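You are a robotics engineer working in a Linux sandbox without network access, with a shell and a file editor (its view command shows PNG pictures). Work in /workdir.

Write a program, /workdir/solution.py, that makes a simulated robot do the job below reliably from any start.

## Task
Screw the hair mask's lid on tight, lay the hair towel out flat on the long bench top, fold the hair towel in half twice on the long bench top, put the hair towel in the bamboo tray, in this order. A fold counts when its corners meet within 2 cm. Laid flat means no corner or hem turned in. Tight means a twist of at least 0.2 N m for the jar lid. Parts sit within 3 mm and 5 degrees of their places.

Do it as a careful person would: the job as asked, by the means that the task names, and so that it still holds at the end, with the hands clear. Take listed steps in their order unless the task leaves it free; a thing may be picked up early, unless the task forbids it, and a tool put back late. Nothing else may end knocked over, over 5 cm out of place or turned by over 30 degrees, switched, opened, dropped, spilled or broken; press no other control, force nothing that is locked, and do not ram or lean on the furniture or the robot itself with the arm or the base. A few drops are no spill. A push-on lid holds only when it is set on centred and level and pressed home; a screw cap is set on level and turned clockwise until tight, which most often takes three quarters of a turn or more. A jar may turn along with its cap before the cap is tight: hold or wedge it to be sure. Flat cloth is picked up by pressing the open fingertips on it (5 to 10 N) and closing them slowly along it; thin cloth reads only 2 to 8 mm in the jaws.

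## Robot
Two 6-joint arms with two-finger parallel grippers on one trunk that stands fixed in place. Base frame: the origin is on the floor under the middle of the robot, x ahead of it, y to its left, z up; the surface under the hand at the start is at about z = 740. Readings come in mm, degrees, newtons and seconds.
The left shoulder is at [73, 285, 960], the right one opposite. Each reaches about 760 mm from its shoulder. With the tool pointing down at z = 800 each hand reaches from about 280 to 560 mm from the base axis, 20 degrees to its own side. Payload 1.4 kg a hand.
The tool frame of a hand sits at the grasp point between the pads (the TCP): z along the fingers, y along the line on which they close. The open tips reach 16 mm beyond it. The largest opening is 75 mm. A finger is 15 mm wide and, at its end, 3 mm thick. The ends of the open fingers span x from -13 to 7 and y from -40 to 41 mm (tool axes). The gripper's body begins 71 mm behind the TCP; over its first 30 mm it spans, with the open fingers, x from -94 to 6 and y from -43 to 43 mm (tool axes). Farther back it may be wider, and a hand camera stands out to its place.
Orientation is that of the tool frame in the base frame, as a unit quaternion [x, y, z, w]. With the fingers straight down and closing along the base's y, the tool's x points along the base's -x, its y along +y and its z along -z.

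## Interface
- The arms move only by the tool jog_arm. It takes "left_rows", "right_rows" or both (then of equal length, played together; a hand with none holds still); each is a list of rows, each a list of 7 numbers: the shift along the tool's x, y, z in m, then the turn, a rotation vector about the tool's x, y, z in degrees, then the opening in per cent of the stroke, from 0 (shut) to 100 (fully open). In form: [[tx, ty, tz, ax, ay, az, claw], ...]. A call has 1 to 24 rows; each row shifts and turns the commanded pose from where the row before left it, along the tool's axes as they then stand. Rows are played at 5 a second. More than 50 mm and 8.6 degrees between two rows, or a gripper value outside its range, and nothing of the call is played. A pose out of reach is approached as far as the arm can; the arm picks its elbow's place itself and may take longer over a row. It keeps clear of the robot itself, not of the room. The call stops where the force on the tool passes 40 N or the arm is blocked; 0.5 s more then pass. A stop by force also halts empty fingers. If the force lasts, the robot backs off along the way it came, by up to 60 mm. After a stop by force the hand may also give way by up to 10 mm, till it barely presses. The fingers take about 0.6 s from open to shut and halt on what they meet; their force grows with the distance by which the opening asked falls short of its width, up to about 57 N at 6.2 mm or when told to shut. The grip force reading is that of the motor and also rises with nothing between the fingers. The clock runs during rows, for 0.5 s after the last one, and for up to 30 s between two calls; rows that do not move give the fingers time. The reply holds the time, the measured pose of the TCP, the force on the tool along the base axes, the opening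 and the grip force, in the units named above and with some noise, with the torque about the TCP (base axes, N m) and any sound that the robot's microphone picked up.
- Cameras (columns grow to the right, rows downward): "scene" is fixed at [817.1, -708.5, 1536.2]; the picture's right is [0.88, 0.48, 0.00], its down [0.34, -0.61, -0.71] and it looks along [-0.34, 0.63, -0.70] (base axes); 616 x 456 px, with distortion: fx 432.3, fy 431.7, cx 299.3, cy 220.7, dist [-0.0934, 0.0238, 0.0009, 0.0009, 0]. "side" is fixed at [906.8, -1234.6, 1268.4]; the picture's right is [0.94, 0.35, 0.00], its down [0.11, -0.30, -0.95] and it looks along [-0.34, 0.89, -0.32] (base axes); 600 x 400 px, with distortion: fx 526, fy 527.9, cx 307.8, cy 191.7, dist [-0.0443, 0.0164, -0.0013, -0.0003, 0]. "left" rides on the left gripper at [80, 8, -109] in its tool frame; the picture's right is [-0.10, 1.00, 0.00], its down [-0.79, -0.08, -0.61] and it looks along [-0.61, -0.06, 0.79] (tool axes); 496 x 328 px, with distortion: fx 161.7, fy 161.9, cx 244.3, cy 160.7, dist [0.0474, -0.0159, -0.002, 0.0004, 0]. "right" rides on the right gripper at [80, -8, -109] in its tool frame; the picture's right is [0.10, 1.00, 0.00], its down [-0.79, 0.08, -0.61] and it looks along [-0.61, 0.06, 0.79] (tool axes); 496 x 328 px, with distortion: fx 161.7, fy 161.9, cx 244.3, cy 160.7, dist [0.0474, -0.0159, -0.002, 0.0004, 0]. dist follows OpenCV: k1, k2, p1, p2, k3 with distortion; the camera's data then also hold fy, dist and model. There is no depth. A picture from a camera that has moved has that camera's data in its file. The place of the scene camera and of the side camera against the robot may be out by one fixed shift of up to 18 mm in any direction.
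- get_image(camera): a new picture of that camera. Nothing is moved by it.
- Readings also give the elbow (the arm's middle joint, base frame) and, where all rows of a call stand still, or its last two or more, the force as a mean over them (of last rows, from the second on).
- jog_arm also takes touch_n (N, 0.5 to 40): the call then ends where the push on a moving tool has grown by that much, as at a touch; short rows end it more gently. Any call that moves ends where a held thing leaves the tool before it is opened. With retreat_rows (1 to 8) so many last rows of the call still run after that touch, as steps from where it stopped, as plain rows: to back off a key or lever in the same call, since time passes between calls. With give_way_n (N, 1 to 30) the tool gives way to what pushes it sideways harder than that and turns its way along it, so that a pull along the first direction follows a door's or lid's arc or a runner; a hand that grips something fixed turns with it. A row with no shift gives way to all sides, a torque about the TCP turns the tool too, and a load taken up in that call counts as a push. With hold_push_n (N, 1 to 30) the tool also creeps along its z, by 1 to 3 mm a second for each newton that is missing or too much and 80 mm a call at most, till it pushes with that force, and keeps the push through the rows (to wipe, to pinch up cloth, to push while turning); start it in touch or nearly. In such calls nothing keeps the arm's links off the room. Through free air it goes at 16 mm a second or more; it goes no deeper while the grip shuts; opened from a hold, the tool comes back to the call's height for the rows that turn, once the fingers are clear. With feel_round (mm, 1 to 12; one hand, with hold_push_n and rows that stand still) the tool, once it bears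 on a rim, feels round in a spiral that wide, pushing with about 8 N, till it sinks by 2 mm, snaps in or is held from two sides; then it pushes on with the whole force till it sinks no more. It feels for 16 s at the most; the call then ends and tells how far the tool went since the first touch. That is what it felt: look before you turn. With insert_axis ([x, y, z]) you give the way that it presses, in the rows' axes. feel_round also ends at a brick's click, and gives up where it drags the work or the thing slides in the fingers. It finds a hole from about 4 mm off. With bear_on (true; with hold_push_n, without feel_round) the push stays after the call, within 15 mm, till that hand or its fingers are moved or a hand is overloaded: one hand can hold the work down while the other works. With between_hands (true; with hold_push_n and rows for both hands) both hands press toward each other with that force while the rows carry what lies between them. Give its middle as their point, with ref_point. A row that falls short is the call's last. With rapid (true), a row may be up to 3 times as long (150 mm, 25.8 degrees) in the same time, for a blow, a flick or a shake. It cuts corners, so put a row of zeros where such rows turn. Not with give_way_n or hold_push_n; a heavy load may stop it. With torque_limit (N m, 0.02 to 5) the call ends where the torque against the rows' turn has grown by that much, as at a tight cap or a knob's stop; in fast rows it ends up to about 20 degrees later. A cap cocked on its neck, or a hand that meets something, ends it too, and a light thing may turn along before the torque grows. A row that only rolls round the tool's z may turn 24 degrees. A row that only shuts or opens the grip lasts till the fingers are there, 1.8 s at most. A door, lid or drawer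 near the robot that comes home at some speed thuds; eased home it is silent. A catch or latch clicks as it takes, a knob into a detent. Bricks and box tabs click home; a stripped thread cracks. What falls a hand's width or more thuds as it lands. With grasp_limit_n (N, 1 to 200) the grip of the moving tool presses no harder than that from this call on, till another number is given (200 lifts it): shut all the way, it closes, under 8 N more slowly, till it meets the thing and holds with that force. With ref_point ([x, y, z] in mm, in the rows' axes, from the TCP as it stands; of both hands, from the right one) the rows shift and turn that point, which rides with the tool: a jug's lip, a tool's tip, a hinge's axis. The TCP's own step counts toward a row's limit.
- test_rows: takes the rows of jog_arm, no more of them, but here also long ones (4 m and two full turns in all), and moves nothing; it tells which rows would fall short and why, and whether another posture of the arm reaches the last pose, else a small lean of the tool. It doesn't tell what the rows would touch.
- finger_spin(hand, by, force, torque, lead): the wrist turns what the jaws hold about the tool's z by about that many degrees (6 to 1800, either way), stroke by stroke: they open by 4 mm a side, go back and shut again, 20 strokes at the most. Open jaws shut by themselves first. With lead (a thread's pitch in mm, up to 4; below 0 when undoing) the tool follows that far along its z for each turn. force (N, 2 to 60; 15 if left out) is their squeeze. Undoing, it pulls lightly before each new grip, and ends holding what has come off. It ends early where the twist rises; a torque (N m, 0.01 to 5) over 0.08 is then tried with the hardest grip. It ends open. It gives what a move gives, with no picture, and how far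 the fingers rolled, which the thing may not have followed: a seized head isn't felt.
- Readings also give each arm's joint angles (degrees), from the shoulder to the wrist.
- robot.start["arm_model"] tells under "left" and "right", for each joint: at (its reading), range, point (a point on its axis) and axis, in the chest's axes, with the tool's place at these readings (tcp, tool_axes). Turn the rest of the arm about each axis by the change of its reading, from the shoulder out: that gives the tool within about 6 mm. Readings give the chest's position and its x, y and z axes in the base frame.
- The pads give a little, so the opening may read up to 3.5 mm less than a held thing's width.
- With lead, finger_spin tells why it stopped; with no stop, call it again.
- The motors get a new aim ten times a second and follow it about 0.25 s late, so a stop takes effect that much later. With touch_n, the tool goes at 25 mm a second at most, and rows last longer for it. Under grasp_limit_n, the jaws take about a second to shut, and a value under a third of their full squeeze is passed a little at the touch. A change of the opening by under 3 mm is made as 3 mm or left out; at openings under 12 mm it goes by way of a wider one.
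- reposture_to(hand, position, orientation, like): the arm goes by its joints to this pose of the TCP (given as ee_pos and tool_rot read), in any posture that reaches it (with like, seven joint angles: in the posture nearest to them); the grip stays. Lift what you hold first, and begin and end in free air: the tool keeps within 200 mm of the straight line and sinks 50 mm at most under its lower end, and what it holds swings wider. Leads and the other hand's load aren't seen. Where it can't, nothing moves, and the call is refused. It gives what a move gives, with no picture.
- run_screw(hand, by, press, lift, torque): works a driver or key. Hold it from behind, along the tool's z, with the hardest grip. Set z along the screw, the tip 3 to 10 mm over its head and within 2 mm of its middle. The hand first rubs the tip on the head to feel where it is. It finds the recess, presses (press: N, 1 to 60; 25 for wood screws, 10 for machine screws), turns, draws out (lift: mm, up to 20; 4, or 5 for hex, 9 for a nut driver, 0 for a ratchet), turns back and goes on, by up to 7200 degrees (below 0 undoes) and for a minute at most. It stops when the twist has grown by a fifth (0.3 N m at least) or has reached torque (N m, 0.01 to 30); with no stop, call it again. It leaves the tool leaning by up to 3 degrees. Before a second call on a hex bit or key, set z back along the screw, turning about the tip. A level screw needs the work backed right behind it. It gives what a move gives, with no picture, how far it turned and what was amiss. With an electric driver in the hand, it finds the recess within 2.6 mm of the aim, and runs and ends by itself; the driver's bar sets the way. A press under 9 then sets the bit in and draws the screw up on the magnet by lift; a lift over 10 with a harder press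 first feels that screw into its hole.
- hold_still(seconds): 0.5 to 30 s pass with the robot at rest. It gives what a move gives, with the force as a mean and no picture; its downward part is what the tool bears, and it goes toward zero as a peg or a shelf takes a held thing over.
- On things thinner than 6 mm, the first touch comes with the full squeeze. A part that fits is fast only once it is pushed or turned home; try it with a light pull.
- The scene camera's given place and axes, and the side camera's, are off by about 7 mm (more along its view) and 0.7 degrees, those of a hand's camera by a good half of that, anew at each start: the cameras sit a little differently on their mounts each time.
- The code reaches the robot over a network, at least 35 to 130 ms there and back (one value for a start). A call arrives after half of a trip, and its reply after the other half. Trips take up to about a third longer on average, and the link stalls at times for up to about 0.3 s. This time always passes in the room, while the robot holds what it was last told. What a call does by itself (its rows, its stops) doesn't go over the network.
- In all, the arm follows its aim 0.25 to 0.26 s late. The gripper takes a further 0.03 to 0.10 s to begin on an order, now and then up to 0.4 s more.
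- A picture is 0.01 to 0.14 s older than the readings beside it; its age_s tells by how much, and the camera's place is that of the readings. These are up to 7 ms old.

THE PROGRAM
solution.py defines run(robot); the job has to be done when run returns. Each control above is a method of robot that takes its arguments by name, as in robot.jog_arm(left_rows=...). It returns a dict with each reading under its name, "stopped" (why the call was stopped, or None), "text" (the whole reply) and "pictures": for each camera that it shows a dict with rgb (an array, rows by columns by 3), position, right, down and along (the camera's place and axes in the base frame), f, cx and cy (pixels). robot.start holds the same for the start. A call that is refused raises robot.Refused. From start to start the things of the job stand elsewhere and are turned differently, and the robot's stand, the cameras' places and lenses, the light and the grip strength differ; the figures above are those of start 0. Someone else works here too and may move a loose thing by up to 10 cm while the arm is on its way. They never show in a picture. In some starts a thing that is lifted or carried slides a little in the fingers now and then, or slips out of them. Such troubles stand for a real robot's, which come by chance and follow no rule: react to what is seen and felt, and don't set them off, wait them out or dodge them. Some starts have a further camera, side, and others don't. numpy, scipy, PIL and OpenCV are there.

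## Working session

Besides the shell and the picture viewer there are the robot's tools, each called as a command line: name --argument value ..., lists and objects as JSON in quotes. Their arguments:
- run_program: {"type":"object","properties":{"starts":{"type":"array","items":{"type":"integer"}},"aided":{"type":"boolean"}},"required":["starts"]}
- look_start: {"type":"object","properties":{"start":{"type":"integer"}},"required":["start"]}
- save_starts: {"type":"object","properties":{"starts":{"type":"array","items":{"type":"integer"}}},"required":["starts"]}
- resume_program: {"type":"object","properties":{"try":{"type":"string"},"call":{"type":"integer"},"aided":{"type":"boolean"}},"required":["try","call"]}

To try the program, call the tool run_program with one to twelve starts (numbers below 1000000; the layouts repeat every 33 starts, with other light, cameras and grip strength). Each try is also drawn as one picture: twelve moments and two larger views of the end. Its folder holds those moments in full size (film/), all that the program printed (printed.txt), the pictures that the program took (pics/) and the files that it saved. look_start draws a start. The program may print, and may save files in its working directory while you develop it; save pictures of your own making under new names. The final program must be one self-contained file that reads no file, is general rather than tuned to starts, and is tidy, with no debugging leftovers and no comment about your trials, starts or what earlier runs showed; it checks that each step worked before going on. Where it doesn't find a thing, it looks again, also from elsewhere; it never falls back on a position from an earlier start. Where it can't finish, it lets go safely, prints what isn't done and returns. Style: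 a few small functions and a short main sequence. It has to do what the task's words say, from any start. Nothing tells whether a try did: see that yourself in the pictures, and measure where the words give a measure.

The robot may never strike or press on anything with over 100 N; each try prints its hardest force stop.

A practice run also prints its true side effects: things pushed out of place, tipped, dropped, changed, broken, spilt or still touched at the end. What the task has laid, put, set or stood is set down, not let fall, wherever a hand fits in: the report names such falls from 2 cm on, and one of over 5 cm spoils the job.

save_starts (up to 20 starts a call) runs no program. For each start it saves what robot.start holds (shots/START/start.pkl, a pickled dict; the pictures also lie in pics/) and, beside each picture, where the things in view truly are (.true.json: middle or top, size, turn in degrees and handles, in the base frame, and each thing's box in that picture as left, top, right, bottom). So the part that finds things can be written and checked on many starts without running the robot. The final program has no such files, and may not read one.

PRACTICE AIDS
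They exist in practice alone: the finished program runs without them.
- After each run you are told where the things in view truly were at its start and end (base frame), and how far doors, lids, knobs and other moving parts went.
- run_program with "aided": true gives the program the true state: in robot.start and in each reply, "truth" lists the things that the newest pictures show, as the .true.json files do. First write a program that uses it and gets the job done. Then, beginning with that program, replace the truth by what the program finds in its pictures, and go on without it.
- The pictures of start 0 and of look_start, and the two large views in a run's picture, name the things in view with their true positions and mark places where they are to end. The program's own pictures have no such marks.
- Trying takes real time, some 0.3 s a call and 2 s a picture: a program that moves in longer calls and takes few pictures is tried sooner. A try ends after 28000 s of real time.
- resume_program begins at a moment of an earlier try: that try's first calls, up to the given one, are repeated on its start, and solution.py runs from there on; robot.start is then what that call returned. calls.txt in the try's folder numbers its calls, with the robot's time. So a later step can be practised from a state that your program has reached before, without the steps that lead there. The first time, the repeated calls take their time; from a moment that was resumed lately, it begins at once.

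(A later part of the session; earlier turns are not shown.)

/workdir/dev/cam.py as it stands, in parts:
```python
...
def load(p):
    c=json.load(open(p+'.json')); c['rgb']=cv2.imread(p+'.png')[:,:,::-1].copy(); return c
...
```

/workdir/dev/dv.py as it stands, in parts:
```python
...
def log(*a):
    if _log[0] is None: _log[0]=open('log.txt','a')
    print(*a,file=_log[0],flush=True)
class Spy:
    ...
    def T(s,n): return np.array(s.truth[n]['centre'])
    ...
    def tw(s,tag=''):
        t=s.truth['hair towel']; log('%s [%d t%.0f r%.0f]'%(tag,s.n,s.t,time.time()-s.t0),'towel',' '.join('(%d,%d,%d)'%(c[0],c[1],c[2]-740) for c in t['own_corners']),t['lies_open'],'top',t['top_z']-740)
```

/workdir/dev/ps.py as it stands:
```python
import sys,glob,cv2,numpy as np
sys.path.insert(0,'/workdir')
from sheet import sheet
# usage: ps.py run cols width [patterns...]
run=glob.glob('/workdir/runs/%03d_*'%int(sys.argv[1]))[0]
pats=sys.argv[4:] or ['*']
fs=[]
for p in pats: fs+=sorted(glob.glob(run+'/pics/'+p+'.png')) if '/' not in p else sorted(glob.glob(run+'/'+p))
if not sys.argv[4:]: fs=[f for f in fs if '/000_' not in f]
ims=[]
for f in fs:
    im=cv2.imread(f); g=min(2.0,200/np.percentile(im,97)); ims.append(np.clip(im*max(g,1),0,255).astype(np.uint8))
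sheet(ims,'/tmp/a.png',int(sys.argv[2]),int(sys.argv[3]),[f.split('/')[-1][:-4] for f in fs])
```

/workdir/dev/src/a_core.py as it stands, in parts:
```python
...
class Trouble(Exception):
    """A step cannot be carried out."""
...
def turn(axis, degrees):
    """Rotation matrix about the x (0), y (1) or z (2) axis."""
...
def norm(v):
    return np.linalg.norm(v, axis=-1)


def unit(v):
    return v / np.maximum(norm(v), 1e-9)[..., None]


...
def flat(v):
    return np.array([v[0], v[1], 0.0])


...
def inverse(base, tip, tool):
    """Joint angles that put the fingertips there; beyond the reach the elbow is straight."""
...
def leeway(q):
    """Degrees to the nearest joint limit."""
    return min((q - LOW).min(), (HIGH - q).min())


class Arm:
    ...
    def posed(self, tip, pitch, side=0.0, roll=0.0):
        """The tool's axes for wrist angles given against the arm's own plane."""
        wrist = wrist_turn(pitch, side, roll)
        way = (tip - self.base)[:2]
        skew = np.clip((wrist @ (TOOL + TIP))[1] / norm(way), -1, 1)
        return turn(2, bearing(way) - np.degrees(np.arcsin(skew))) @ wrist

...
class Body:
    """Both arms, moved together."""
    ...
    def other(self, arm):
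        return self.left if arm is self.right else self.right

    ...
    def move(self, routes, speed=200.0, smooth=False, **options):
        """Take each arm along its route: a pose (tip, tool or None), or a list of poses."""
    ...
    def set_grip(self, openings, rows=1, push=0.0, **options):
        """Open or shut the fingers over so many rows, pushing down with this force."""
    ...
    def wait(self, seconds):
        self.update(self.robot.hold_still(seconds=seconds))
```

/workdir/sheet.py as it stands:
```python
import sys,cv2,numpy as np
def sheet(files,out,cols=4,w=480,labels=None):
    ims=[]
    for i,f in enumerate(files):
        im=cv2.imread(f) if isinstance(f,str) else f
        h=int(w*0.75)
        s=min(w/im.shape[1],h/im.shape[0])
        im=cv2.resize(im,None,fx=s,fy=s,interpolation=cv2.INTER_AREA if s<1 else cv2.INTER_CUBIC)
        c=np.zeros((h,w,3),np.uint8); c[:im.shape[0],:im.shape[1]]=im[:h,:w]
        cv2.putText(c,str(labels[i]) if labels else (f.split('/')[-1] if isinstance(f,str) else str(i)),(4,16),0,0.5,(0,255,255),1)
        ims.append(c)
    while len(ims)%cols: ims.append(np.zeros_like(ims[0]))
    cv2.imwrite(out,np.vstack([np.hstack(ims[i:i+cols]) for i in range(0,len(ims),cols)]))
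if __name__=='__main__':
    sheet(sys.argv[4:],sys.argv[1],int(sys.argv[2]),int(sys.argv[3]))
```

run_program --starts '[0,1,5,21]' --aided true

```text
start 0: the program ran to its end; ended at 29 s after 17 calls; force stops 0; side effects: hair towel is still touched; picture: runs/010_start0/film.png
truly, at the start (base frame, mm): hair mask jar middle [503.0, -192.0, 768.0], turned -104.0 degrees; jar lid middle [346.0, -233.0, 755.0], turned 155.0 degrees; hair towel middle [625.0, -387.0, 758.0], its own corners [[570.0, -276.0, 743.0], [698.0, -297.0, 743.0], [675.0, -343.0, 749.0], [553.0, -541.0, 743.0]], 33% lying open; long bench top top [635.0, 135.0, 740.0], turned -90.0 degrees; towel basket top [437.0, 317.0, 745.0], turned -86.0 degrees; jar board middle [333.0, -288.0, 744.0], turned -88.0 degrees; bamboo tray middle [437.0, 317.0, 755.0], turned -86.0 degrees
truly, at the end (base frame, mm): hair mask jar middle [503.0, -192.0, 768.0], turned -104.0 degrees; jar lid middle [346.0, -233.0, 755.0], turned 155.0 degrees; hair towel middle [500.0, -33.0, 758.0], its own corners [[493.0, 5.0, 743.0], [629.0, 23.0, 743.0], [608.0, -40.0, 747.0], [536.0, -90.0, 743.0]], 31% lying open; long bench top top [635.0, 135.0, 740.0], turned -90.0 degrees; towel basket top [437.0, 317.0, 745.0], turned -86.0 degrees; jar board middle [333.0, -288.0, 744.0], turned -88.0 degrees; bamboo tray middle [437.0, 317.0, 755.0], turned -86.0 degrees

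start 1: the program ran to its end; ended at 32 s after 17 calls; force stops 0; side effects: hair towel is still touched; picture: runs/010_start1/film.png
truly, at the start (base frame, mm): hair mask jar middle [302.0, -440.0, 772.0], turned 41.0 degrees; jar lid middle [403.0, -113.0, 747.0], turned 52.0 degrees; hair towel middle [541.0, -325.0, 760.0], its own corners [[497.0, -207.0, 743.0], [612.0, -244.0, 743.0], [656.0, -294.0, 771.0], [501.0, -436.0, 743.0]], 31% lying open; long bench top top [635.0, 135.0, 740.0], turned -90.0 degrees; towel basket top [435.0, 290.0, 745.0], turned -82.0 degrees; jar board middle [324.0, -334.0, 744.0], turned -111.0 degrees; bamboo tray middle [435.0, 290.0, 755.0], turned -82.0 degrees
truly, at the end (base frame, mm): hair mask jar middle [302.0, -440.0, 772.0], turned 41.0 degrees; jar lid middle [402.0, -114.0, 747.0], turned 53.0 degrees; hair towel middle [494.0, -23.0, 760.0], its own corners [[512.0, -14.0, 743.0], [603.0, 59.0, 744.0], [628.0, -36.0, 743.0], [514.0, -39.0, 742.0]], 27% lying open; long bench top top [635.0, 135.0, 740.0], turned -90.0 degrees; towel basket top [435.0, 290.0, 745.0], turned -82.0 degrees; jar board middle [324.0, -334.0, 744.0], turned -111.0 degrees; bamboo tray middle [435.0, 290.0, 755.0], turned -82.0 degrees

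start 5: the program crashed; ended at 0 s after 0 calls; force stops 0; side effects: none; picture: runs/010_start5/film.png
truly, at the start (base frame, mm): hair mask jar middle [374.0, -342.0, 776.0], turned 74.0 degrees; jar lid middle [276.0, -288.0, 747.0], turned 75.0 degrees; hair towel middle [652.0, -396.0, 761.0], its own corners [[601.0, -285.0, 744.0], [724.0, -320.0, 743.0], [717.0, -341.0, 750.0], [602.0, -509.0, 743.0]], 28% lying open; long bench top top [635.0, 135.0, 740.0], turned -90.0 degrees; towel basket top [438.0, 315.0, 745.0], turned -77.0 degrees; jar board middle [371.0, -297.0, 744.0], turned -91.0 degrees; bamboo tray middle [438.0, 315.0, 755.0], turned -77.0 degrees
truly, at the end (base frame, mm): hair mask jar middle [374.0, -342.0, 776.0], turned 74.0 degrees; jar lid middle [276.0, -288.0, 747.0], turned 75.0 degrees; hair towel middle [652.0, -396.0, 761.0], its own corners [[601.0, -285.0, 744.0], [724.0, -320.0, 743.0], [717.0, -341.0, 750.0], [602.0, -509.0, 743.0]], 28% lying open; long bench top top [635.0, 135.0, 740.0], turned -90.0 degrees; towel basket top [438.0, 315.0, 745.0], turned -77.0 degrees; jar board middle [371.0, -297.0, 744.0], turned -91.0 degrees; bamboo tray middle [438.0, 315.0, 755.0], turned -77.0 degrees
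Traceback (most recent call last):
  File "solution.py", line 6, in run
    b.move({L:(np.array([300,330,1000.]),DOWN),R:(at(p,150),Rr)})
    ~~~~~~^^^^^^^^^^^^^^^^^^^^^^^^^^^^^^^^^^^^^^^^^^^^^^^^^^^^^^^
  File "/workdir/dev/src/a_core.py", line 231, in move
    raise Trouble('the %s hand cannot reach %s' % (arm.name, tip.round()))
dv.Trouble: the right hand cannot reach [ 617. -390.  890.]

start 21: the program ran to its end; ended at 30 s after 17 calls; force stops 0; side effects: hair towel is still touched; picture: runs/010_start21/film.png
truly, at the start (base frame, mm): hair mask jar middle [422.0, -209.0, 773.0], turned -43.0 degrees; jar lid middle [412.0, -470.0, 747.0], turned -13.0 degrees; hair towel middle [629.0, -407.0, 760.0], its own corners [[567.0, -302.0, 743.0], [690.0, -305.0, 743.0], [684.0, -334.0, 762.0], [618.0, -558.0, 743.0]], 31% lying open; long bench top top [635.0, 135.0, 740.0], turned -90.0 degrees; towel basket top [419.0, 342.0, 745.0], turned -94.0 degrees; jar board middle [339.0, -281.0, 744.0], turned -110.0 degrees; bamboo tray middle [419.0, 342.0, 755.0], turned -94.0 degrees
truly, at the end (base frame, mm): hair mask jar middle [422.0, -209.0, 773.0], turned -43.0 degrees; jar lid middle [412.0, -470.0, 747.0], turned -13.0 degrees; hair towel middle [500.0, -9.0, 759.0], its own corners [[513.0, -47.0, 743.0], [545.0, 95.0, 746.0], [597.0, 78.0, 751.0], [627.0, -69.0, 743.0]], 28% lying open; long bench top top [635.0, 135.0, 740.0], turned -90.0 degrees; towel basket top [419.0, 342.0, 745.0], turned -94.0 degrees; jar board middle [339.0, -281.0, 744.0], turned -110.0 degrees; bamboo tray middle [419.0, 342.0, 755.0], turned -94.0 degrees
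```

```bash
cd /workdir; tail -n 20 runs/010_start{0,1,21}/log.txt; python3 dev/ps.py 10 3 520 '../010_start0/pics/0*_side.png' '../010_start1/pics/0*_side.png' '../010_start21/pics/0*_side.png'; ls runs/010_start0/pics | grep png
```

```text
==> runs/010_start0/log.txt <==
start [0 t0 r0] towel (570,-276,3) (698,-297,3) (675,-343,9) (553,-541,3) 0.33 top 52.0
pinch [('right', 4.1)]
lifted [7 t14 r20] towel (570,-362,282) (612,-385,211) (589,-444,182) (514,-431,256) 0.12 top 474.0
mid [10 t21 r30] towel (554,11,281) (592,12,209) (596,-61,181) (532,-75,253) 0.12 top 473.0
hang 288.450952955561 2
laid [14 t29 r47] towel (493,5,3) (629,23,3) (608,-40,7) (536,-90,3) 0.31 top 46.0

==> runs/010_start1/log.txt <==
start [0 t0 r0] towel (497,-207,3) (612,-244,3) (656,-294,31) (501,-436,3) 0.31 top 52.0
pinch [('right', 6.2)]
lifted [7 t18 r29] towel (623,-297,269) (670,-301,227) (599,-363,174) (548,-324,219) 0.14 top 467.0
mid [10 t24 r46] towel (585,32,266) (630,54,225) (594,-35,171) (535,-31,217) 0.14 top 466.0
hang 300.0543693202037 2
laid [14 t32 r63] towel (513,-14,3) (603,59,4) (628,-36,3) (514,-39,2) 0.27 top 55.0

==> runs/010_start21/log.txt <==
start [0 t0 r0] towel (567,-302,3) (690,-305,3) (684,-334,22) (618,-558,3) 0.31 top 63.0
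   STOP 6 stopped in row 7 (right hand): the held thing left the tool; the commanded pose is now the measured one
pinch [('right', 4.0)]
lifted [7 t15 r28] towel (532,-395,287) (636,-357,234) (636,-368,192) (545,-462,242) 0.14 top 480.0
mid [10 t21 r45] towel (541,-37,289) (579,64,234) (588,57,194) (606,-66,242) 0.14 top 482.0
hang 273.60640836154994 2
laid [14 t30 r69] towel (513,-47,3) (545,95,6) (597,78,11) (627,-69,3) 0.28 top 55.0
000_left.png
000_right.png
000_scene.png
000_side.png
010_side.png
014_side.png
015_scene.png
019_side.png
020_scene.png
021_right.png
```

View /tmp/a.png

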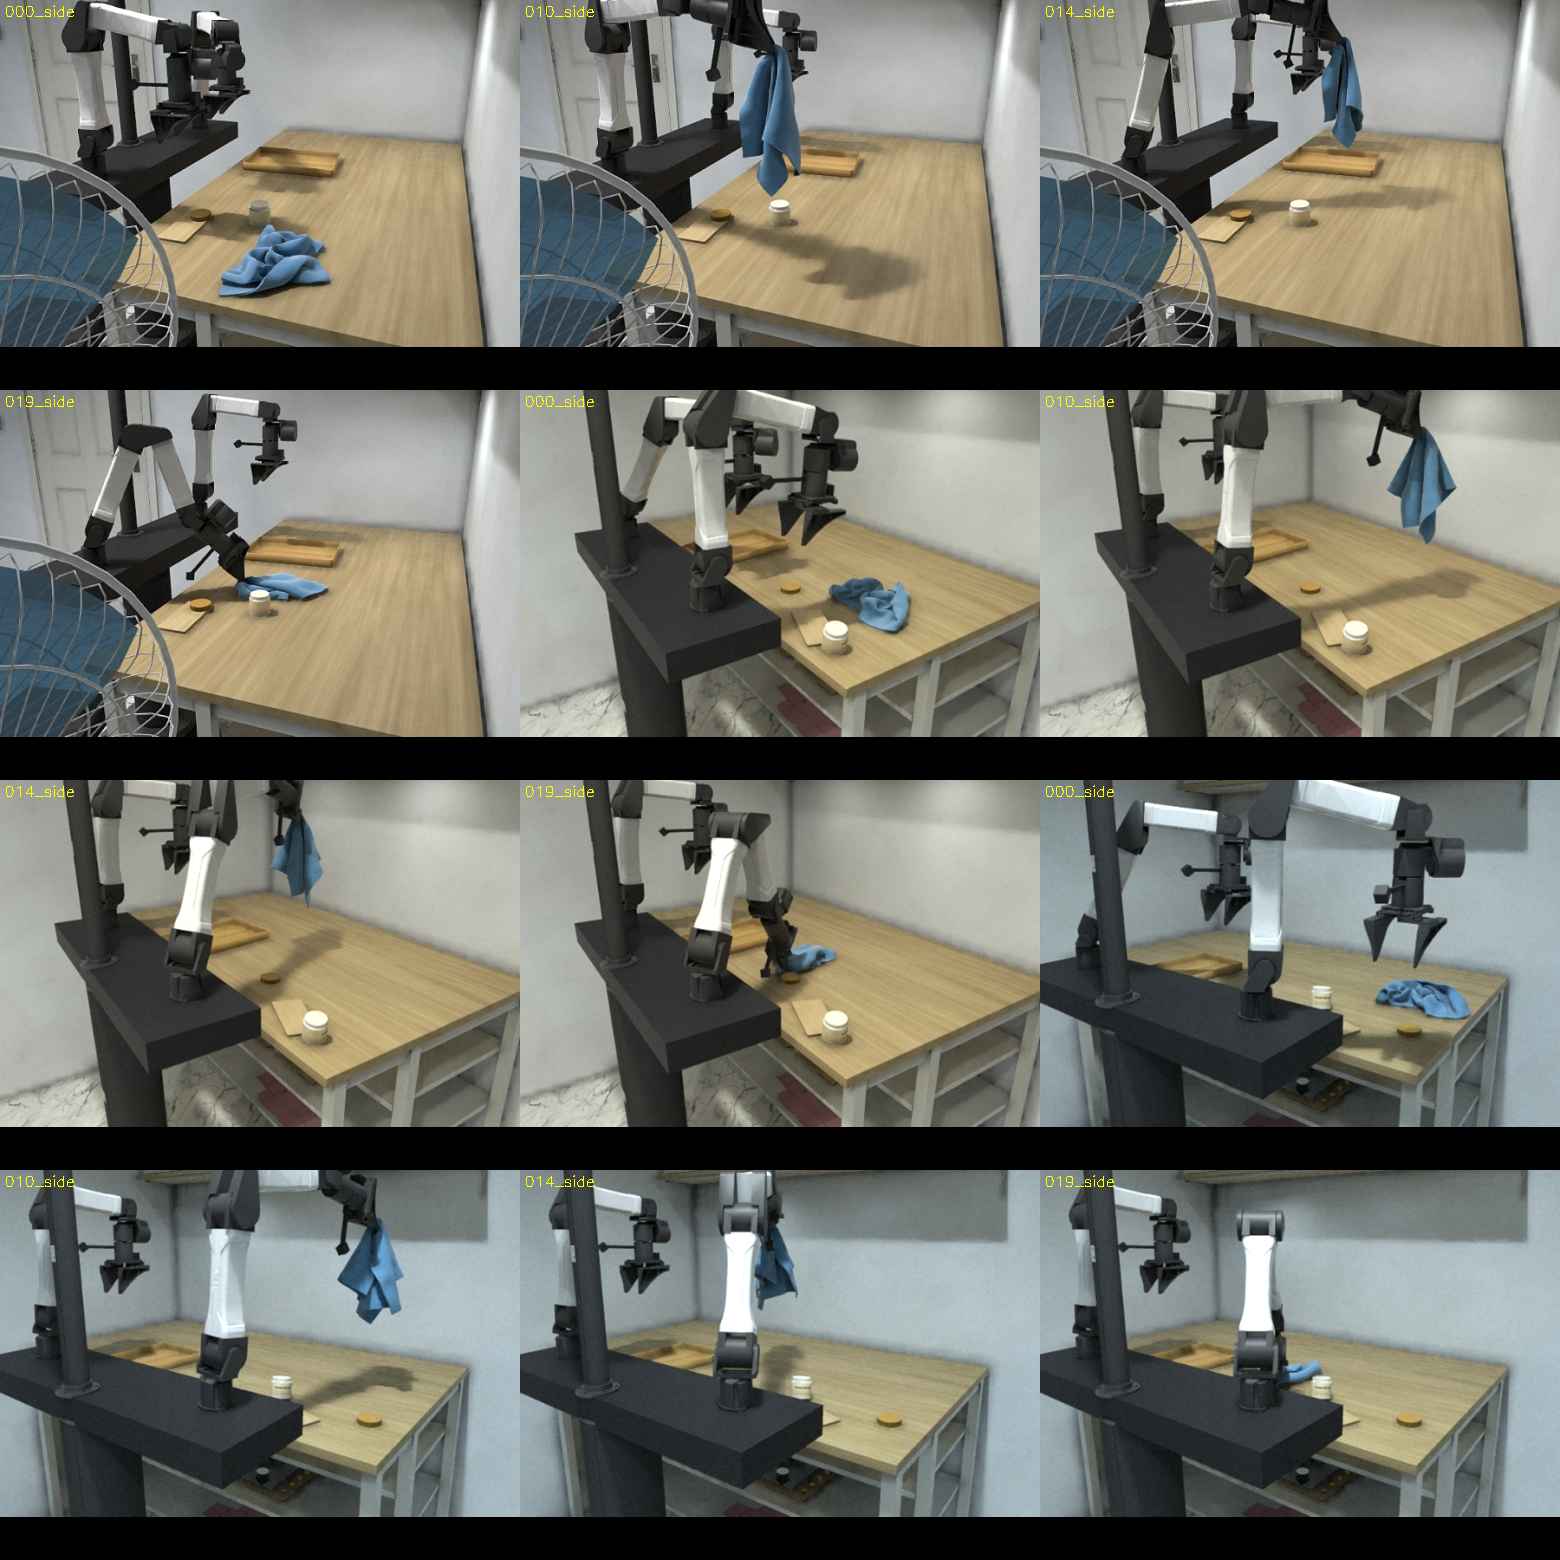

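```bash
cd /workdir; cat > dev/tw.py <<'E'
from dv import *
def leaning(yaw,tilt): return turn(2,yaw)@turn(1,-tilt)@DOWN
def tilt_of(R): return np.degrees(np.arccos(np.clip(-R[2,2],-1,1)))
def reach(a,p,yaw=None,least=0,most=100,lee=3,up=0):
    for t in range(least,most+1,2):
        R=a.posed(p,t) if yaw is None else leaning(yaw,t)
        if min(leeway(inverse(a.base,p+UP*h,R)) for h in (0,up))>lee: return R
    raise Trouble('no reach %s %s'%(a.name,p))
def pinch(b,T,opening=37,push=7,rows=8,h=60):
    """T: arm->(point,tool)"""
    for a in T: a.grip=opening
    b.move({a:(at(p,h),R) for a,(p,R) in T.items()})
    b.move({a:(p+UP*(8*np.sin(np.radians(tilt_of(R)))+3),R) for a,(p,R) in T.items()},speed=100)
    b.set_grip({a:opening for a in T},2,push); b.set_grip({a:0 for a in T},rows,push)
    log('pinch',[(a.name,a.gap) for a in T])
def pic(S,*cams):
    return [S.get_image(camera=c)['pictures'][c] for c in cams]
def park(a): return np.array([300,a.sign*340,1000.]),DOWN
def P(*x): return np.array(x,float)
def fetch(S,b):
    L,R=b.arms
    c=S.T('hair towel'); p=at(c-35*unit(flat(c-R.base)),10); Rr=reach(R,p,least=20,up=100)
    b.move({L:park(L),R:(at(p,110),Rr)})
    pinch(b,{R:(p,Rr)})
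    top=at(R.base+unit(flat(p-R.base))*540,440); mid=P(600,0,1180)
    b.move({R:[(top,R.posed(top,80)),(mid,R.posed(mid,80))]},smooth=True); S.tw('mid')
    C=S.C(); i=C[:,2].argmin(); hang=R.tip[2]-C[i,2]; log('hang',hang,i)
    p1=P(620,10,740+hang-10); p2=P(360,-20,740+60)
    b.move({R:[(p1,reach(R,p1,least=60)),(p2,reach(R,p2,least=30))]},smooth=True,speed=150); b.set_grip({R:50},2); S.tw('laid')
    return i
def view(S,b,a,x=480,y=0,h=260):
    p=P(x-20,y,740+h); b.move({a:(p,reach(a,p,least=0)),b.other(a):park(b.other(a))}); return pic(S,a.name)[0]
E
cat > solution.py <<'E'
import sys; sys.path.insert(0,'/workdir/dev')
from tw import *
def run(robot):
    S=Spy(robot); b=Body(S); L,R=b.arms; S.tw('start')
    i=fetch(S,b); h=R.tip.copy(); view(S,b,R,x=420)
    A=S.C()[i]; p=at(A+15*unit(flat(h-A)),0); Rr=reach(L,p,least=10,up=100)
    b.move({R:park(R),L:(at(p,100),Rr)})
    pinch(b,{L:(p,Rr)}); pic(S,'left')
    top=P(570,60,1260); b.move({L:(top,L.posed(top,85))},smooth=True); b.wait(1); S.tw('hung'); log(L.tip,norm(S.C()-L.tip)); pic(S,'side','scene')
    p1=P(660,0,1170); p2=P(290,0,770)
    b.move({L:[(p1,reach(L,p1,least=60)),(p2,reach(L,p2,least=20))]},smooth=True,speed=150); S.tw('kite');  b.set_grip({L:50},2)
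    view(S,b,L,x=420)
E
```

```text
(no output)
```

run_program --starts '[0,5,21,23,24,7]' --aided true

```text
start 0: the program ran to its end; ended at 59 s after 27 calls; force stops 0; side effects: none; picture: runs/011_start0/film.png
truly, at the start (base frame, mm): hair mask jar middle [503.0, -192.0, 768.0], turned -104.0 degrees; jar lid middle [346.0, -233.0, 755.0], turned 155.0 degrees; hair towel middle [625.0, -387.0, 758.0], its own corners [[570.0, -276.0, 743.0], [698.0, -297.0, 743.0], [675.0, -343.0, 749.0], [553.0, -541.0, 743.0]], 33% lying open; long bench top top [635.0, 135.0, 740.0], turned -90.0 degrees; towel basket top [437.0, 317.0, 745.0], turned -86.0 degrees; jar board middle [333.0, -288.0, 744.0], turned -88.0 degrees; bamboo tray middle [437.0, 317.0, 755.0], turned -86.0 degrees
truly, at the end (base frame, mm): hair mask jar middle [503.0, -192.0, 768.0], turned -104.0 degrees; jar lid middle [346.0, -233.0, 755.0], turned 155.0 degrees; hair towel middle [454.0, -25.0, 758.0], its own corners [[444.0, 17.0, 743.0], [591.0, 1.0, 748.0], [579.0, 23.0, 743.0], [451.0, -31.0, 742.0]], 27% lying open; long bench top top [635.0, 135.0, 740.0], turned -90.0 degrees; towel basket top [437.0, 317.0, 745.0], turned -86.0 degrees; jar board middle [333.0, -288.0, 744.0], turned -88.0 degrees; bamboo tray middle [437.0, 317.0, 755.0], turned -86.0 degrees

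start 5: the program ran to its end; ended at 66 s after 27 calls; force stops 0; side effects: none; picture: runs/011_start5/film.png
truly, at the start (base frame, mm): hair mask jar middle [374.0, -342.0, 776.0], turned 74.0 degrees; jar lid middle [276.0, -288.0, 747.0], turned 75.0 degrees; hair towel middle [652.0, -396.0, 761.0], its own corners [[601.0, -285.0, 744.0], [724.0, -320.0, 743.0], [717.0, -341.0, 750.0], [602.0, -509.0, 743.0]], 28% lying open; long bench top top [635.0, 135.0, 740.0], turned -90.0 degrees; towel basket top [438.0, 315.0, 745.0], turned -77.0 degrees; jar board middle [371.0, -297.0, 744.0], turned -91.0 degrees; bamboo tray middle [438.0, 315.0, 755.0], turned -77.0 degrees
truly, at the end (base frame, mm): hair mask jar middle [374.0, -342.0, 776.0], turned 74.0 degrees; jar lid middle [276.0, -288.0, 747.0], turned 75.0 degrees; hair towel middle [484.0, 16.0, 752.0], its own corners [[574.0, 99.0, 747.0], [654.0, -106.0, 743.0], [251.0, 9.0, 770.0], [441.0, 106.0, 744.0]], 51% lying open; long bench top top [635.0, 135.0, 740.0], turned -90.0 degrees; towel basket top [438.0, 315.0, 745.0], turned -77.0 degrees; jar board middle [371.0, -297.0, 744.0], turned -91.0 degrees; bamboo tray middle [438.0, 315.0, 755.0], turned -77.0 degrees

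start 21: the program ran to its end; ended at 61 s after 27 calls; force stops 0; side effects: none; picture: runs/011_start21/film.png
truly, at the start (base frame, mm): hair mask jar middle [422.0, -209.0, 773.0], turned -43.0 degrees; jar lid middle [412.0, -470.0, 747.0], turned -13.0 degrees; hair towel middle [629.0, -407.0, 760.0], its own corners [[567.0, -302.0, 743.0], [690.0, -305.0, 743.0], [684.0, -334.0, 762.0], [618.0, -558.0, 743.0]], 31% lying open; long bench top top [635.0, 135.0, 740.0], turned -90.0 degrees; towel basket top [419.0, 342.0, 745.0], turned -94.0 degrees; jar board middle [339.0, -281.0, 744.0], turned -110.0 degrees; bamboo tray middle [419.0, 342.0, 755.0], turned -94.0 degrees
truly, at the end (base frame, mm): hair mask jar middle [422.0, -209.0, 773.0], turned -43.0 degrees; jar lid middle [412.0, -470.0, 747.0], turned -13.0 degrees; hair towel middle [461.0, 35.0, 753.0], its own corners [[561.0, 0.0, 743.0], [646.0, 64.0, 753.0], [330.0, -4.0, 757.0], [469.0, -32.0, 759.0]], 38% lying open; long bench top top [635.0, 135.0, 740.0], turned -90.0 degrees; towel basket top [419.0, 342.0, 745.0], turned -94.0 degrees; jar board middle [339.0, -281.0, 744.0], turned -110.0 degrees; bamboo tray middle [419.0, 342.0, 755.0], turned -94.0 degrees

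start 23: the program ran to its end; ended at 60 s after 27 calls; force stops 0; side effects: none; picture: runs/011_start23/film.png
truly, at the start (base frame, mm): hair mask jar middle [370.0, -214.0, 776.0], turned -139.0 degrees; jar lid middle [303.0, -420.0, 747.0], turned -118.0 degrees; hair towel middle [609.0, -372.0, 757.0], its own corners [[524.0, -279.0, 743.0], [646.0, -266.0, 743.0], [710.0, -308.0, 752.0], [629.0, -555.0, 743.0]], 36% lying open; long bench top top [635.0, 135.0, 740.0], turned -90.0 degrees; towel basket top [438.0, 327.0, 745.0], turned -85.0 degrees; jar board middle [325.0, -271.0, 744.0], turned -97.0 degrees; bamboo tray middle [438.0, 327.0, 755.0], turned -85.0 degrees
truly, at the end (base frame, mm): hair mask jar middle [370.0, -214.0, 776.0], turned -139.0 degrees; jar lid middle [303.0, -420.0, 747.0], turned -118.0 degrees; hair towel middle [498.0, 19.0, 755.0], its own corners [[549.0, -3.0, 743.0], [670.0, 83.0, 749.0], [266.0, 49.0, 766.0], [519.0, 104.0, 743.0]], 38% lying open; long bench top top [635.0, 135.0, 740.0], turned -90.0 degrees; towel basket top [438.0, 327.0, 745.0], turned -85.0 degrees; jar board middle [325.0, -271.0, 744.0], turned -97.0 degrees; bamboo tray middle [438.0, 327.0, 755.0], turned -85.0 degrees

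start 24: the program ran to its end; ended at 59 s after 27 calls; force stops 0; side effects: none; picture: runs/011_start24/film.png
truly, at the start (base frame, mm): hair mask jar middle [236.0, -236.0, 768.0], turned -26.0 degrees; jar lid middle [268.0, -406.0, 747.0], turned -178.0 degrees; hair towel middle [639.0, -396.0, 759.0], its own corners [[585.0, -290.0, 743.0], [708.0, -310.0, 743.0], [716.0, -327.0, 770.0], [608.0, -523.0, 743.0]], 30% lying open; long bench top top [635.0, 85.0, 740.0], turned -90.0 degrees; towel basket top [465.0, 260.0, 745.0], turned -90.0 degrees; jar board middle [351.0, -355.0, 744.0], turned -85.0 degrees; bamboo tray middle [465.0, 260.0, 755.0], turned -90.0 degrees
truly, at the end (base frame, mm): hair mask jar middle [236.0, -236.0, 768.0], turned -26.0 degrees; jar lid middle [268.0, -406.0, 747.0], turned -178.0 degrees; hair towel middle [487.0, 16.0, 753.0], its own corners [[600.0, 104.0, 743.0], [624.0, -119.0, 744.0], [274.0, 4.0, 772.0], [369.0, 46.0, 743.0]], 45% lying open; long bench top top [635.0, 85.0, 740.0], turned -90.0 degrees; towel basket top [465.0, 260.0, 745.0], turned -90.0 degrees; jar board middle [351.0, -355.0, 744.0], turned -85.0 degrees; bamboo tray middle [465.0, 260.0, 755.0], turned -90.0 degrees

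start 7: the program ran to its end; ended at 60 s after 27 calls; force stops 0; side effects: none; picture: runs/011_start7/film.png
truly, at the start (base frame, mm): hair mask jar middle [389.0, -421.0, 773.0], turned -7.0 degrees; jar lid middle [499.0, -373.0, 751.0], turned 109.0 degrees; hair towel middle [638.0, -408.0, 761.0], its own corners [[611.0, -291.0, 743.0], [724.0, -343.0, 743.0], [709.0, -355.0, 757.0], [580.0, -502.0, 743.0]], 27% lying open; long bench top top [685.0, 85.0, 740.0], turned -90.0 degrees; towel basket top [492.0, 235.0, 745.0], turned -90.0 degrees; jar board middle [412.0, -355.0, 744.0], turned -58.0 degrees; bamboo tray middle [492.0, 235.0, 755.0], turned -90.0 degrees
truly, at the end (base frame, mm): hair mask jar middle [389.0, -421.0, 773.0], turned -7.0 degrees; jar lid middle [499.0, -373.0, 751.0], turned 109.0 degrees; hair towel middle [437.0, 42.0, 750.0], its own corners [[527.0, 8.0, 743.0], [585.0, -17.0, 743.0], [244.0, 4.0, 667.0], [439.0, -35.0, 743.0]], 43% lying open; long bench top top [685.0, 85.0, 740.0], turned -90.0 degrees; towel basket top [492.0, 235.0, 745.0], turned -90.0 degrees; jar board middle [412.0, -355.0, 744.0], turned -58.0 degrees; bamboo tray middle [492.0, 235.0, 755.0], turned -90.0 degrees
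```

```bash
cd /workdir; cat > dev/lg.sh <<'E'
#!/bin/bash
# lg.sh RUN [grep pattern]
for d in /workdir/runs/$(printf %03d $1)_*; do echo "== ${d##*_}"; grep -E "${2:-.}" $d/log.txt | cut -c1-${3:-200}; done
E
chmod +x dev/lg.sh; dev/lg.sh 11 'pinch|hung|STOP|^\['; cat > dev/ms.py <<'E'
import sys,glob,cv2,numpy as np
sys.path.insert(0,'/workdir')
# ms.py run width pat:idx ... ; one row per start, chosen pictures
rows=[];w=int(sys.argv[2])
for run in sorted(glob.glob('/workdir/runs/%03d_*'%int(sys.argv[1]))):
    row=[]
    for spec in sys.argv[3:]:
        pat,i=spec.split(':'); fs=sorted(glob.glob(run+'/pics/*'+pat+'.png') if '/' not in pat else glob.glob(run+'/'+pat))
        c=np.zeros((w*2//3,w,3),np.uint8)
        if -len(fs)<=int(i)<len(fs):
            im=cv2.imread(fs[int(i)]); g=min(2.0,200/np.percentile(im,97)); im=np.clip(im*max(g,1),0,255).astype(np.uint8)
            s=min(w/im.shape[1],c.shape[0]/im.shape[0]); im=cv2.resize(im,None,fx=s,fy=s,interpolation=cv2.INTER_AREA); c[:im.shape[0],:im.shape[1]]=im[:c.shape[0],:w]
            cv2.putText(c,run.split('start')[-1]+' '+fs[int(i)].split('/')[-1][:-4],(4,14),0,0.45,(0,255,255),1)
        row.append(c)
    rows.append(np.hstack(row))
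if len(sys.argv)==4:
    k=1600//w
    while len(rows)%k: rows.append(rows[0]*0)
    rows=[np.hstack(rows[i:i+k]) for i in range(0,len(rows),k)]
cv2.imwrite('/tmp/a.png',np.vstack(rows))
E
python3 dev/ms.py 11 390 right:1 left:1 side:1 left:2
```

```text
== start0
pinch [('right', 4.6)]
pinch [('left', 0.0)]
hung [20 t47 r82] towel (444,17,3) (591,1,8) (579,23,3) (451,-31,2) 0.27 top 57.0
[ 570.8   59.  1255.8] [529.9 511.5 514.1 535.2]
== start21
pinch [('right', 3.2)]
pinch [('left', 4.8)]
hung [20 t44 r80] towel (553,16,32) (622,98,100) (591,45,509) (587,5,282) 0.12 top 509.0
[ 570.    60.  1251.4] [481.7 416.4  25.9 236.5]
== start23
   STOP 5 stopped in row 6 (right hand): the held thing left the tool; the commanded pose is now the measured one
pinch [('right', 12.9)]
pinch [('left', 5.3)]
hung [20 t47 r95] towel (560,-3,3) (502,78,92) (566,65,512) (512,80,277) 0.11 top 512.0
[ 567.6   60.5 1254.6] [515.6 428.1   5.4 244.8]
== start24
pinch [('right', 3.1)]
pinch [('left', 7.8)]
hung [20 t47 r82] towel (566,104,7) (461,40,96) (587,49,497) (613,89,290) 0.1 top 500.0
[ 568.9   58.  1251.8] [506.9 429.9  25.  228.2]
== start5
pinch [('right', 7.1)]
pinch [('left', 4.5)]
hung [20 t55 r108] towel (577,88,9) (477,78,105) (568,40,525) (618,50,289) 0.09 top 525.0
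[ 570.2   60.3 1254.1] [505.9 419.9  23.2 230.3]
== start7
pinch [('right', 7.5)]
   STOP 17 stopped in row 5 (left hand): the held thing left the tool; the commanded pose is now the measured one
pinch [('left', 12.2)]
hung [20 t48 r91] towel (473,47,55) (611,34,166) (581,46,521) (611,-11,312) 0.11 top 533.0
[ 573.9   54.  1251.9] [468.  348.5  14.  213.5]
```

View /tmp/a.png

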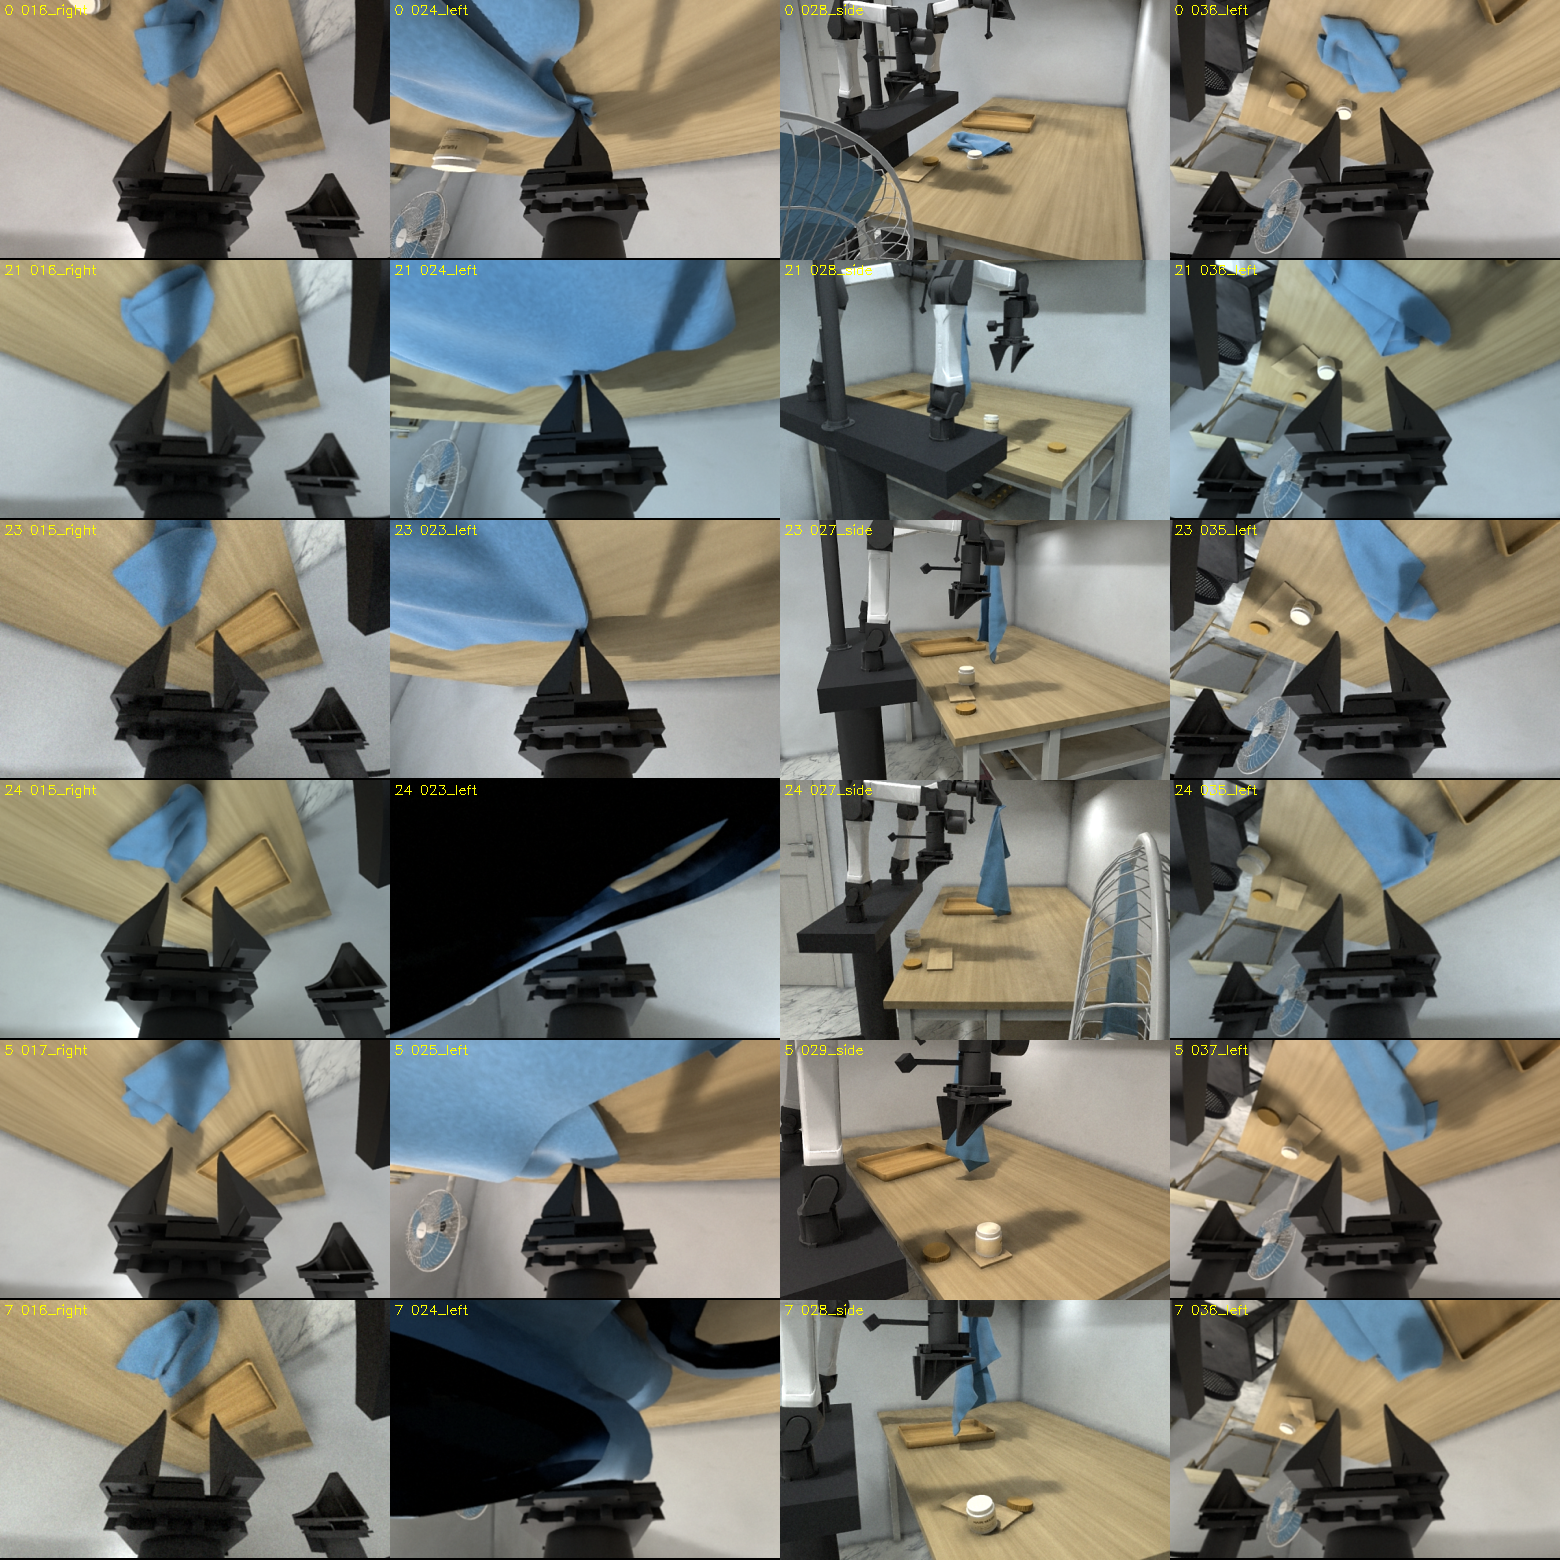

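```bash
cd /workdir; cat > /tmp/pl.py <<'E'
import json,numpy as np,cv2
from scipy.ndimage import distance_transform_edt as edt
def rect(c,s,yaw):
    a=np.radians(yaw);u=np.array([np.cos(a),np.sin(a)]);v=np.array([-u[1],u[0]])
    return np.array([np.array(c[:2])+x*u*s[0]/2+y*v*s[1]/2 for x,y in[(1,1),(-1,1),(-1,-1),(1,-1)]])
def px(P): return ((P+[100,900])/4)
for i in range(33):
    T={}
    for k in (i,i+33):
      for c in ['scene','side','left','right']:
        if k<40:
          for t in json.load(open(f'shots/{k}/pics/000_{c}.true.json'))['things']: T[t['name']]=t
    if 'bamboo tray' not in T: continue
    out=[]
    for jar in (0,1):
        m=np.zeros((450,300),np.uint8); b=T['long bench top']
        cv2.fillPoly(m,[px(rect(b['top'],b['size'],b['yaw'])).round().astype(int)],1)
        for n in ['bamboo tray','jar board']: t=T[n]; cv2.fillPoly(m,[px(rect(t['centre'],t['size'],t['yaw'])).round().astype(int)],0)
        if jar: cv2.circle(m,tuple(px(np.array(T['hair mask jar']['centre'][:2])).round().astype(int)),7,0,-1)
        D=edt(m)*4
        X,Y,F=[g.ravel() for g in np.meshgrid(np.arange(250,700,10),np.arange(-400,400,10),np.arange(-90,91,5))]
        v=np.c_[np.cos(np.radians(F)),np.sin(np.radians(F))];u=np.c_[-v[:,1],v[:,0]];c=np.c_[X,Y]
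        cl=np.full(len(X),99.)
        for a in np.linspace(-225,225,10):
            for e in np.linspace(-125,125,6):
                p=px(c+a*u+e*v).round().astype(int); cl=np.minimum(cl,D[p[:,1].clip(0,449),p[:,0].clip(0,299)])
        r=lambda s,a,e:np.linalg.norm(c+a*u+e*v-[60,300*s],axis=1)
        far=np.max([r(1,210,110),r(-1,-210,110),r(1,210,-110),r(-1,-210,-110)],0); near=np.min([r(1,210,-110),r(-1,-210,-110)],0)
        f2=np.minimum(r(1,-210,-62),r(-1,210,-62))
        ok=(cl>=20)&(near>290); cost=np.where(ok,np.maximum(far,f2),999); k=cost.argmin()
        out.append('(%d,%d,%d) far %d f2 %d'%(X[k],Y[k],F[k],far[k],f2[k]) if ok.any() else 'none')
    print(i,' | '.join(out))
E
python3 /tmp/pl.py
```

```text
0 (510,-100,5) far 577 f2 547 | (480,50,-90) far 725 f2 281
1 (480,-90,15) far 581 f2 500 | (480,-90,15) far 581 f2 500
2 (560,-20,15) far 668 f2 605 | (560,-20,15) far 668 f2 605
3 (530,-200,15) far 634 f2 456 | (530,-200,15) far 634 f2 456
4 (450,-200,20) far 568 f2 379 | (450,-200,20) far 568 f2 379
5 (540,-60,5) far 609 f2 597 | (540,-60,5) far 609 f2 597
6 (530,-100,5) far 597 f2 561 | (530,-100,5) far 597 f2 561
7 (520,-160,30) far 660 f2 418 | (520,-160,30) far 660 f2 418
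8 (460,-110,10) far 544 f2 490 | (620,-100,5) far 687 f2 627
9 (570,-180,10) far 658 f2 519 | (570,-180,10) far 658 f2 519
10 (330,320,-25) far 486 f2 190 | (330,320,-25) far 486 f2 190
11 (540,-110,5) far 607 f2 561 | (640,-90,5) far 707 f2 648
12 (540,-110,5) far 607 f2 561 | (660,-130,5) far 728 f2 640
13 (540,-110,5) far 607 f2 561 | (540,-110,5) far 607 f2 561
15 (510,-100,5) far 577 f2 547 | (510,-100,5) far 577 f2 547
16 (470,-110,25) far 600 f2 442 | (470,-110,25) far 600 f2 442
17 (370,-210,20) far 490 f2 321 | (510,-190,10) far 599 f2 466
18 (410,-270,15) far 530 f2 320 | (490,-270,10) far 608 f2 402
19 (510,-70,10) far 596 f2 552 | (510,-70,10) far 596 f2 552
21 (530,-110,5) far 597 f2 554 | (580,-100,5) far 647 f2 597
22 (420,-220,25) far 552 f2 325 | (510,-220,10) far 604 f2 447
23 (510,-90,5) far 577 f2 555 | (520,-50,5) far 590 f2 591
24 (520,-110,5) far 587 f2 547 | (520,-110,5) far 587 f2 547
25 (460,-130,5) far 534 f2 492 | (560,-120,5) far 628 f2 568
27 (410,-210,15) far 517 f2 363 | (560,-170,10) far 647 f2 517
28 (510,-100,5) far 577 f2 547 | (500,-110,10) far 584 f2 516
29 (460,-130,15) far 560 f2 457 | (500,-130,5) far 571 f2 518
30 (490,-150,15) far 591 f2 461 | (530,-140,5) far 603 f2 533
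32 (490,-100,5) far 557 f2 534 | (500,-100,5) far 567 f2 540
```

```bash
cd /workdir; cat >> dev/tw.py <<'E'
def take(S,b,T,inset=20):
    C=S.C(); i=C[:,2].argmin(); c=C[i]; H=b.other(T)
    R=T.posed(c,80); back=flat(R[:,2]); T.grip=75
    b.move({T:(c-130*back+UP*inset,R)}); pic(S,T.name,'scene')
    c=S.C()[i]
    b.move({T:(c+15*back+UP*inset,R)},speed=120); b.set_grip({T:0},3); c=S.C()[i]
    log('take',i,T.name,T.gap,(c-T.tip)@T.tool,'hang',norm(S.C()-H.tip)); pic(S,T.name)
    return i
def hold(b,a,p,least=80): return (p,reach(a,p,least=least,most=140))
def flatten1(S,b):
    L,R=b.arms
    c=S.T('hair towel'); p=at(c-35*unit(flat(c-R.base)),10); Rr=reach(R,p,least=20,up=100)
    b.move({L:park(L),R:(at(p,110),Rr)})
    pinch(b,{R:(p,Rr)})
    top=at(R.base+unit(flat(p-R.base))*540,440); mid=P(560,-20,1230)
    b.move({R:[(top,R.posed(top,80)),(mid,R.posed(mid,90))]},smooth=True); S.tw('mid')
    take(S,b,L)
    b.move({L:hold(b,L,P(480,110,1080)),R:hold(b,R,P(560,-110,1150))},smooth=True); b.set_grip({R:60},2)
    b.move({R:hold(b,R,P(400,-260,1100),60)})
    b.move({L:hold(b,L,P(560,20,1370),100),R:hold(b,R,P(380,-200,950),70)},smooth=True,speed=150); S.tw('hung')
    take(S,b,R)
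    b.move({L:hold(b,L,P(620,150,1050),70),R:hold(b,R,P(620,-320,1050),70)},smooth=True); S.tw('diag'); pic(S,'side','scene')
    b.move({L:[hold(b,L,P(660,150,950),60),hold(b,L,P(430,150,790),30)],R:[hold(b,R,P(660,-320,950),60),hold(b,R,P(430,-320,790),30)]},smooth=True,speed=150); S.tw('flaps')
    b.set_grip({R:60},2); p=P(480,-230,950); b.move({R:(p,R.posed(p,10))}); S.tw('let go'); pic(S,'right','scene')
E
cat > solution.py <<'E'
import sys; sys.path.insert(0,'/workdir/dev')
from tw import *
def run(robot):
    S=Spy(robot); b=Body(S); L,R=b.arms; S.tw('start')
    flatten1(S,b)
E
```

```text
(no output)
```

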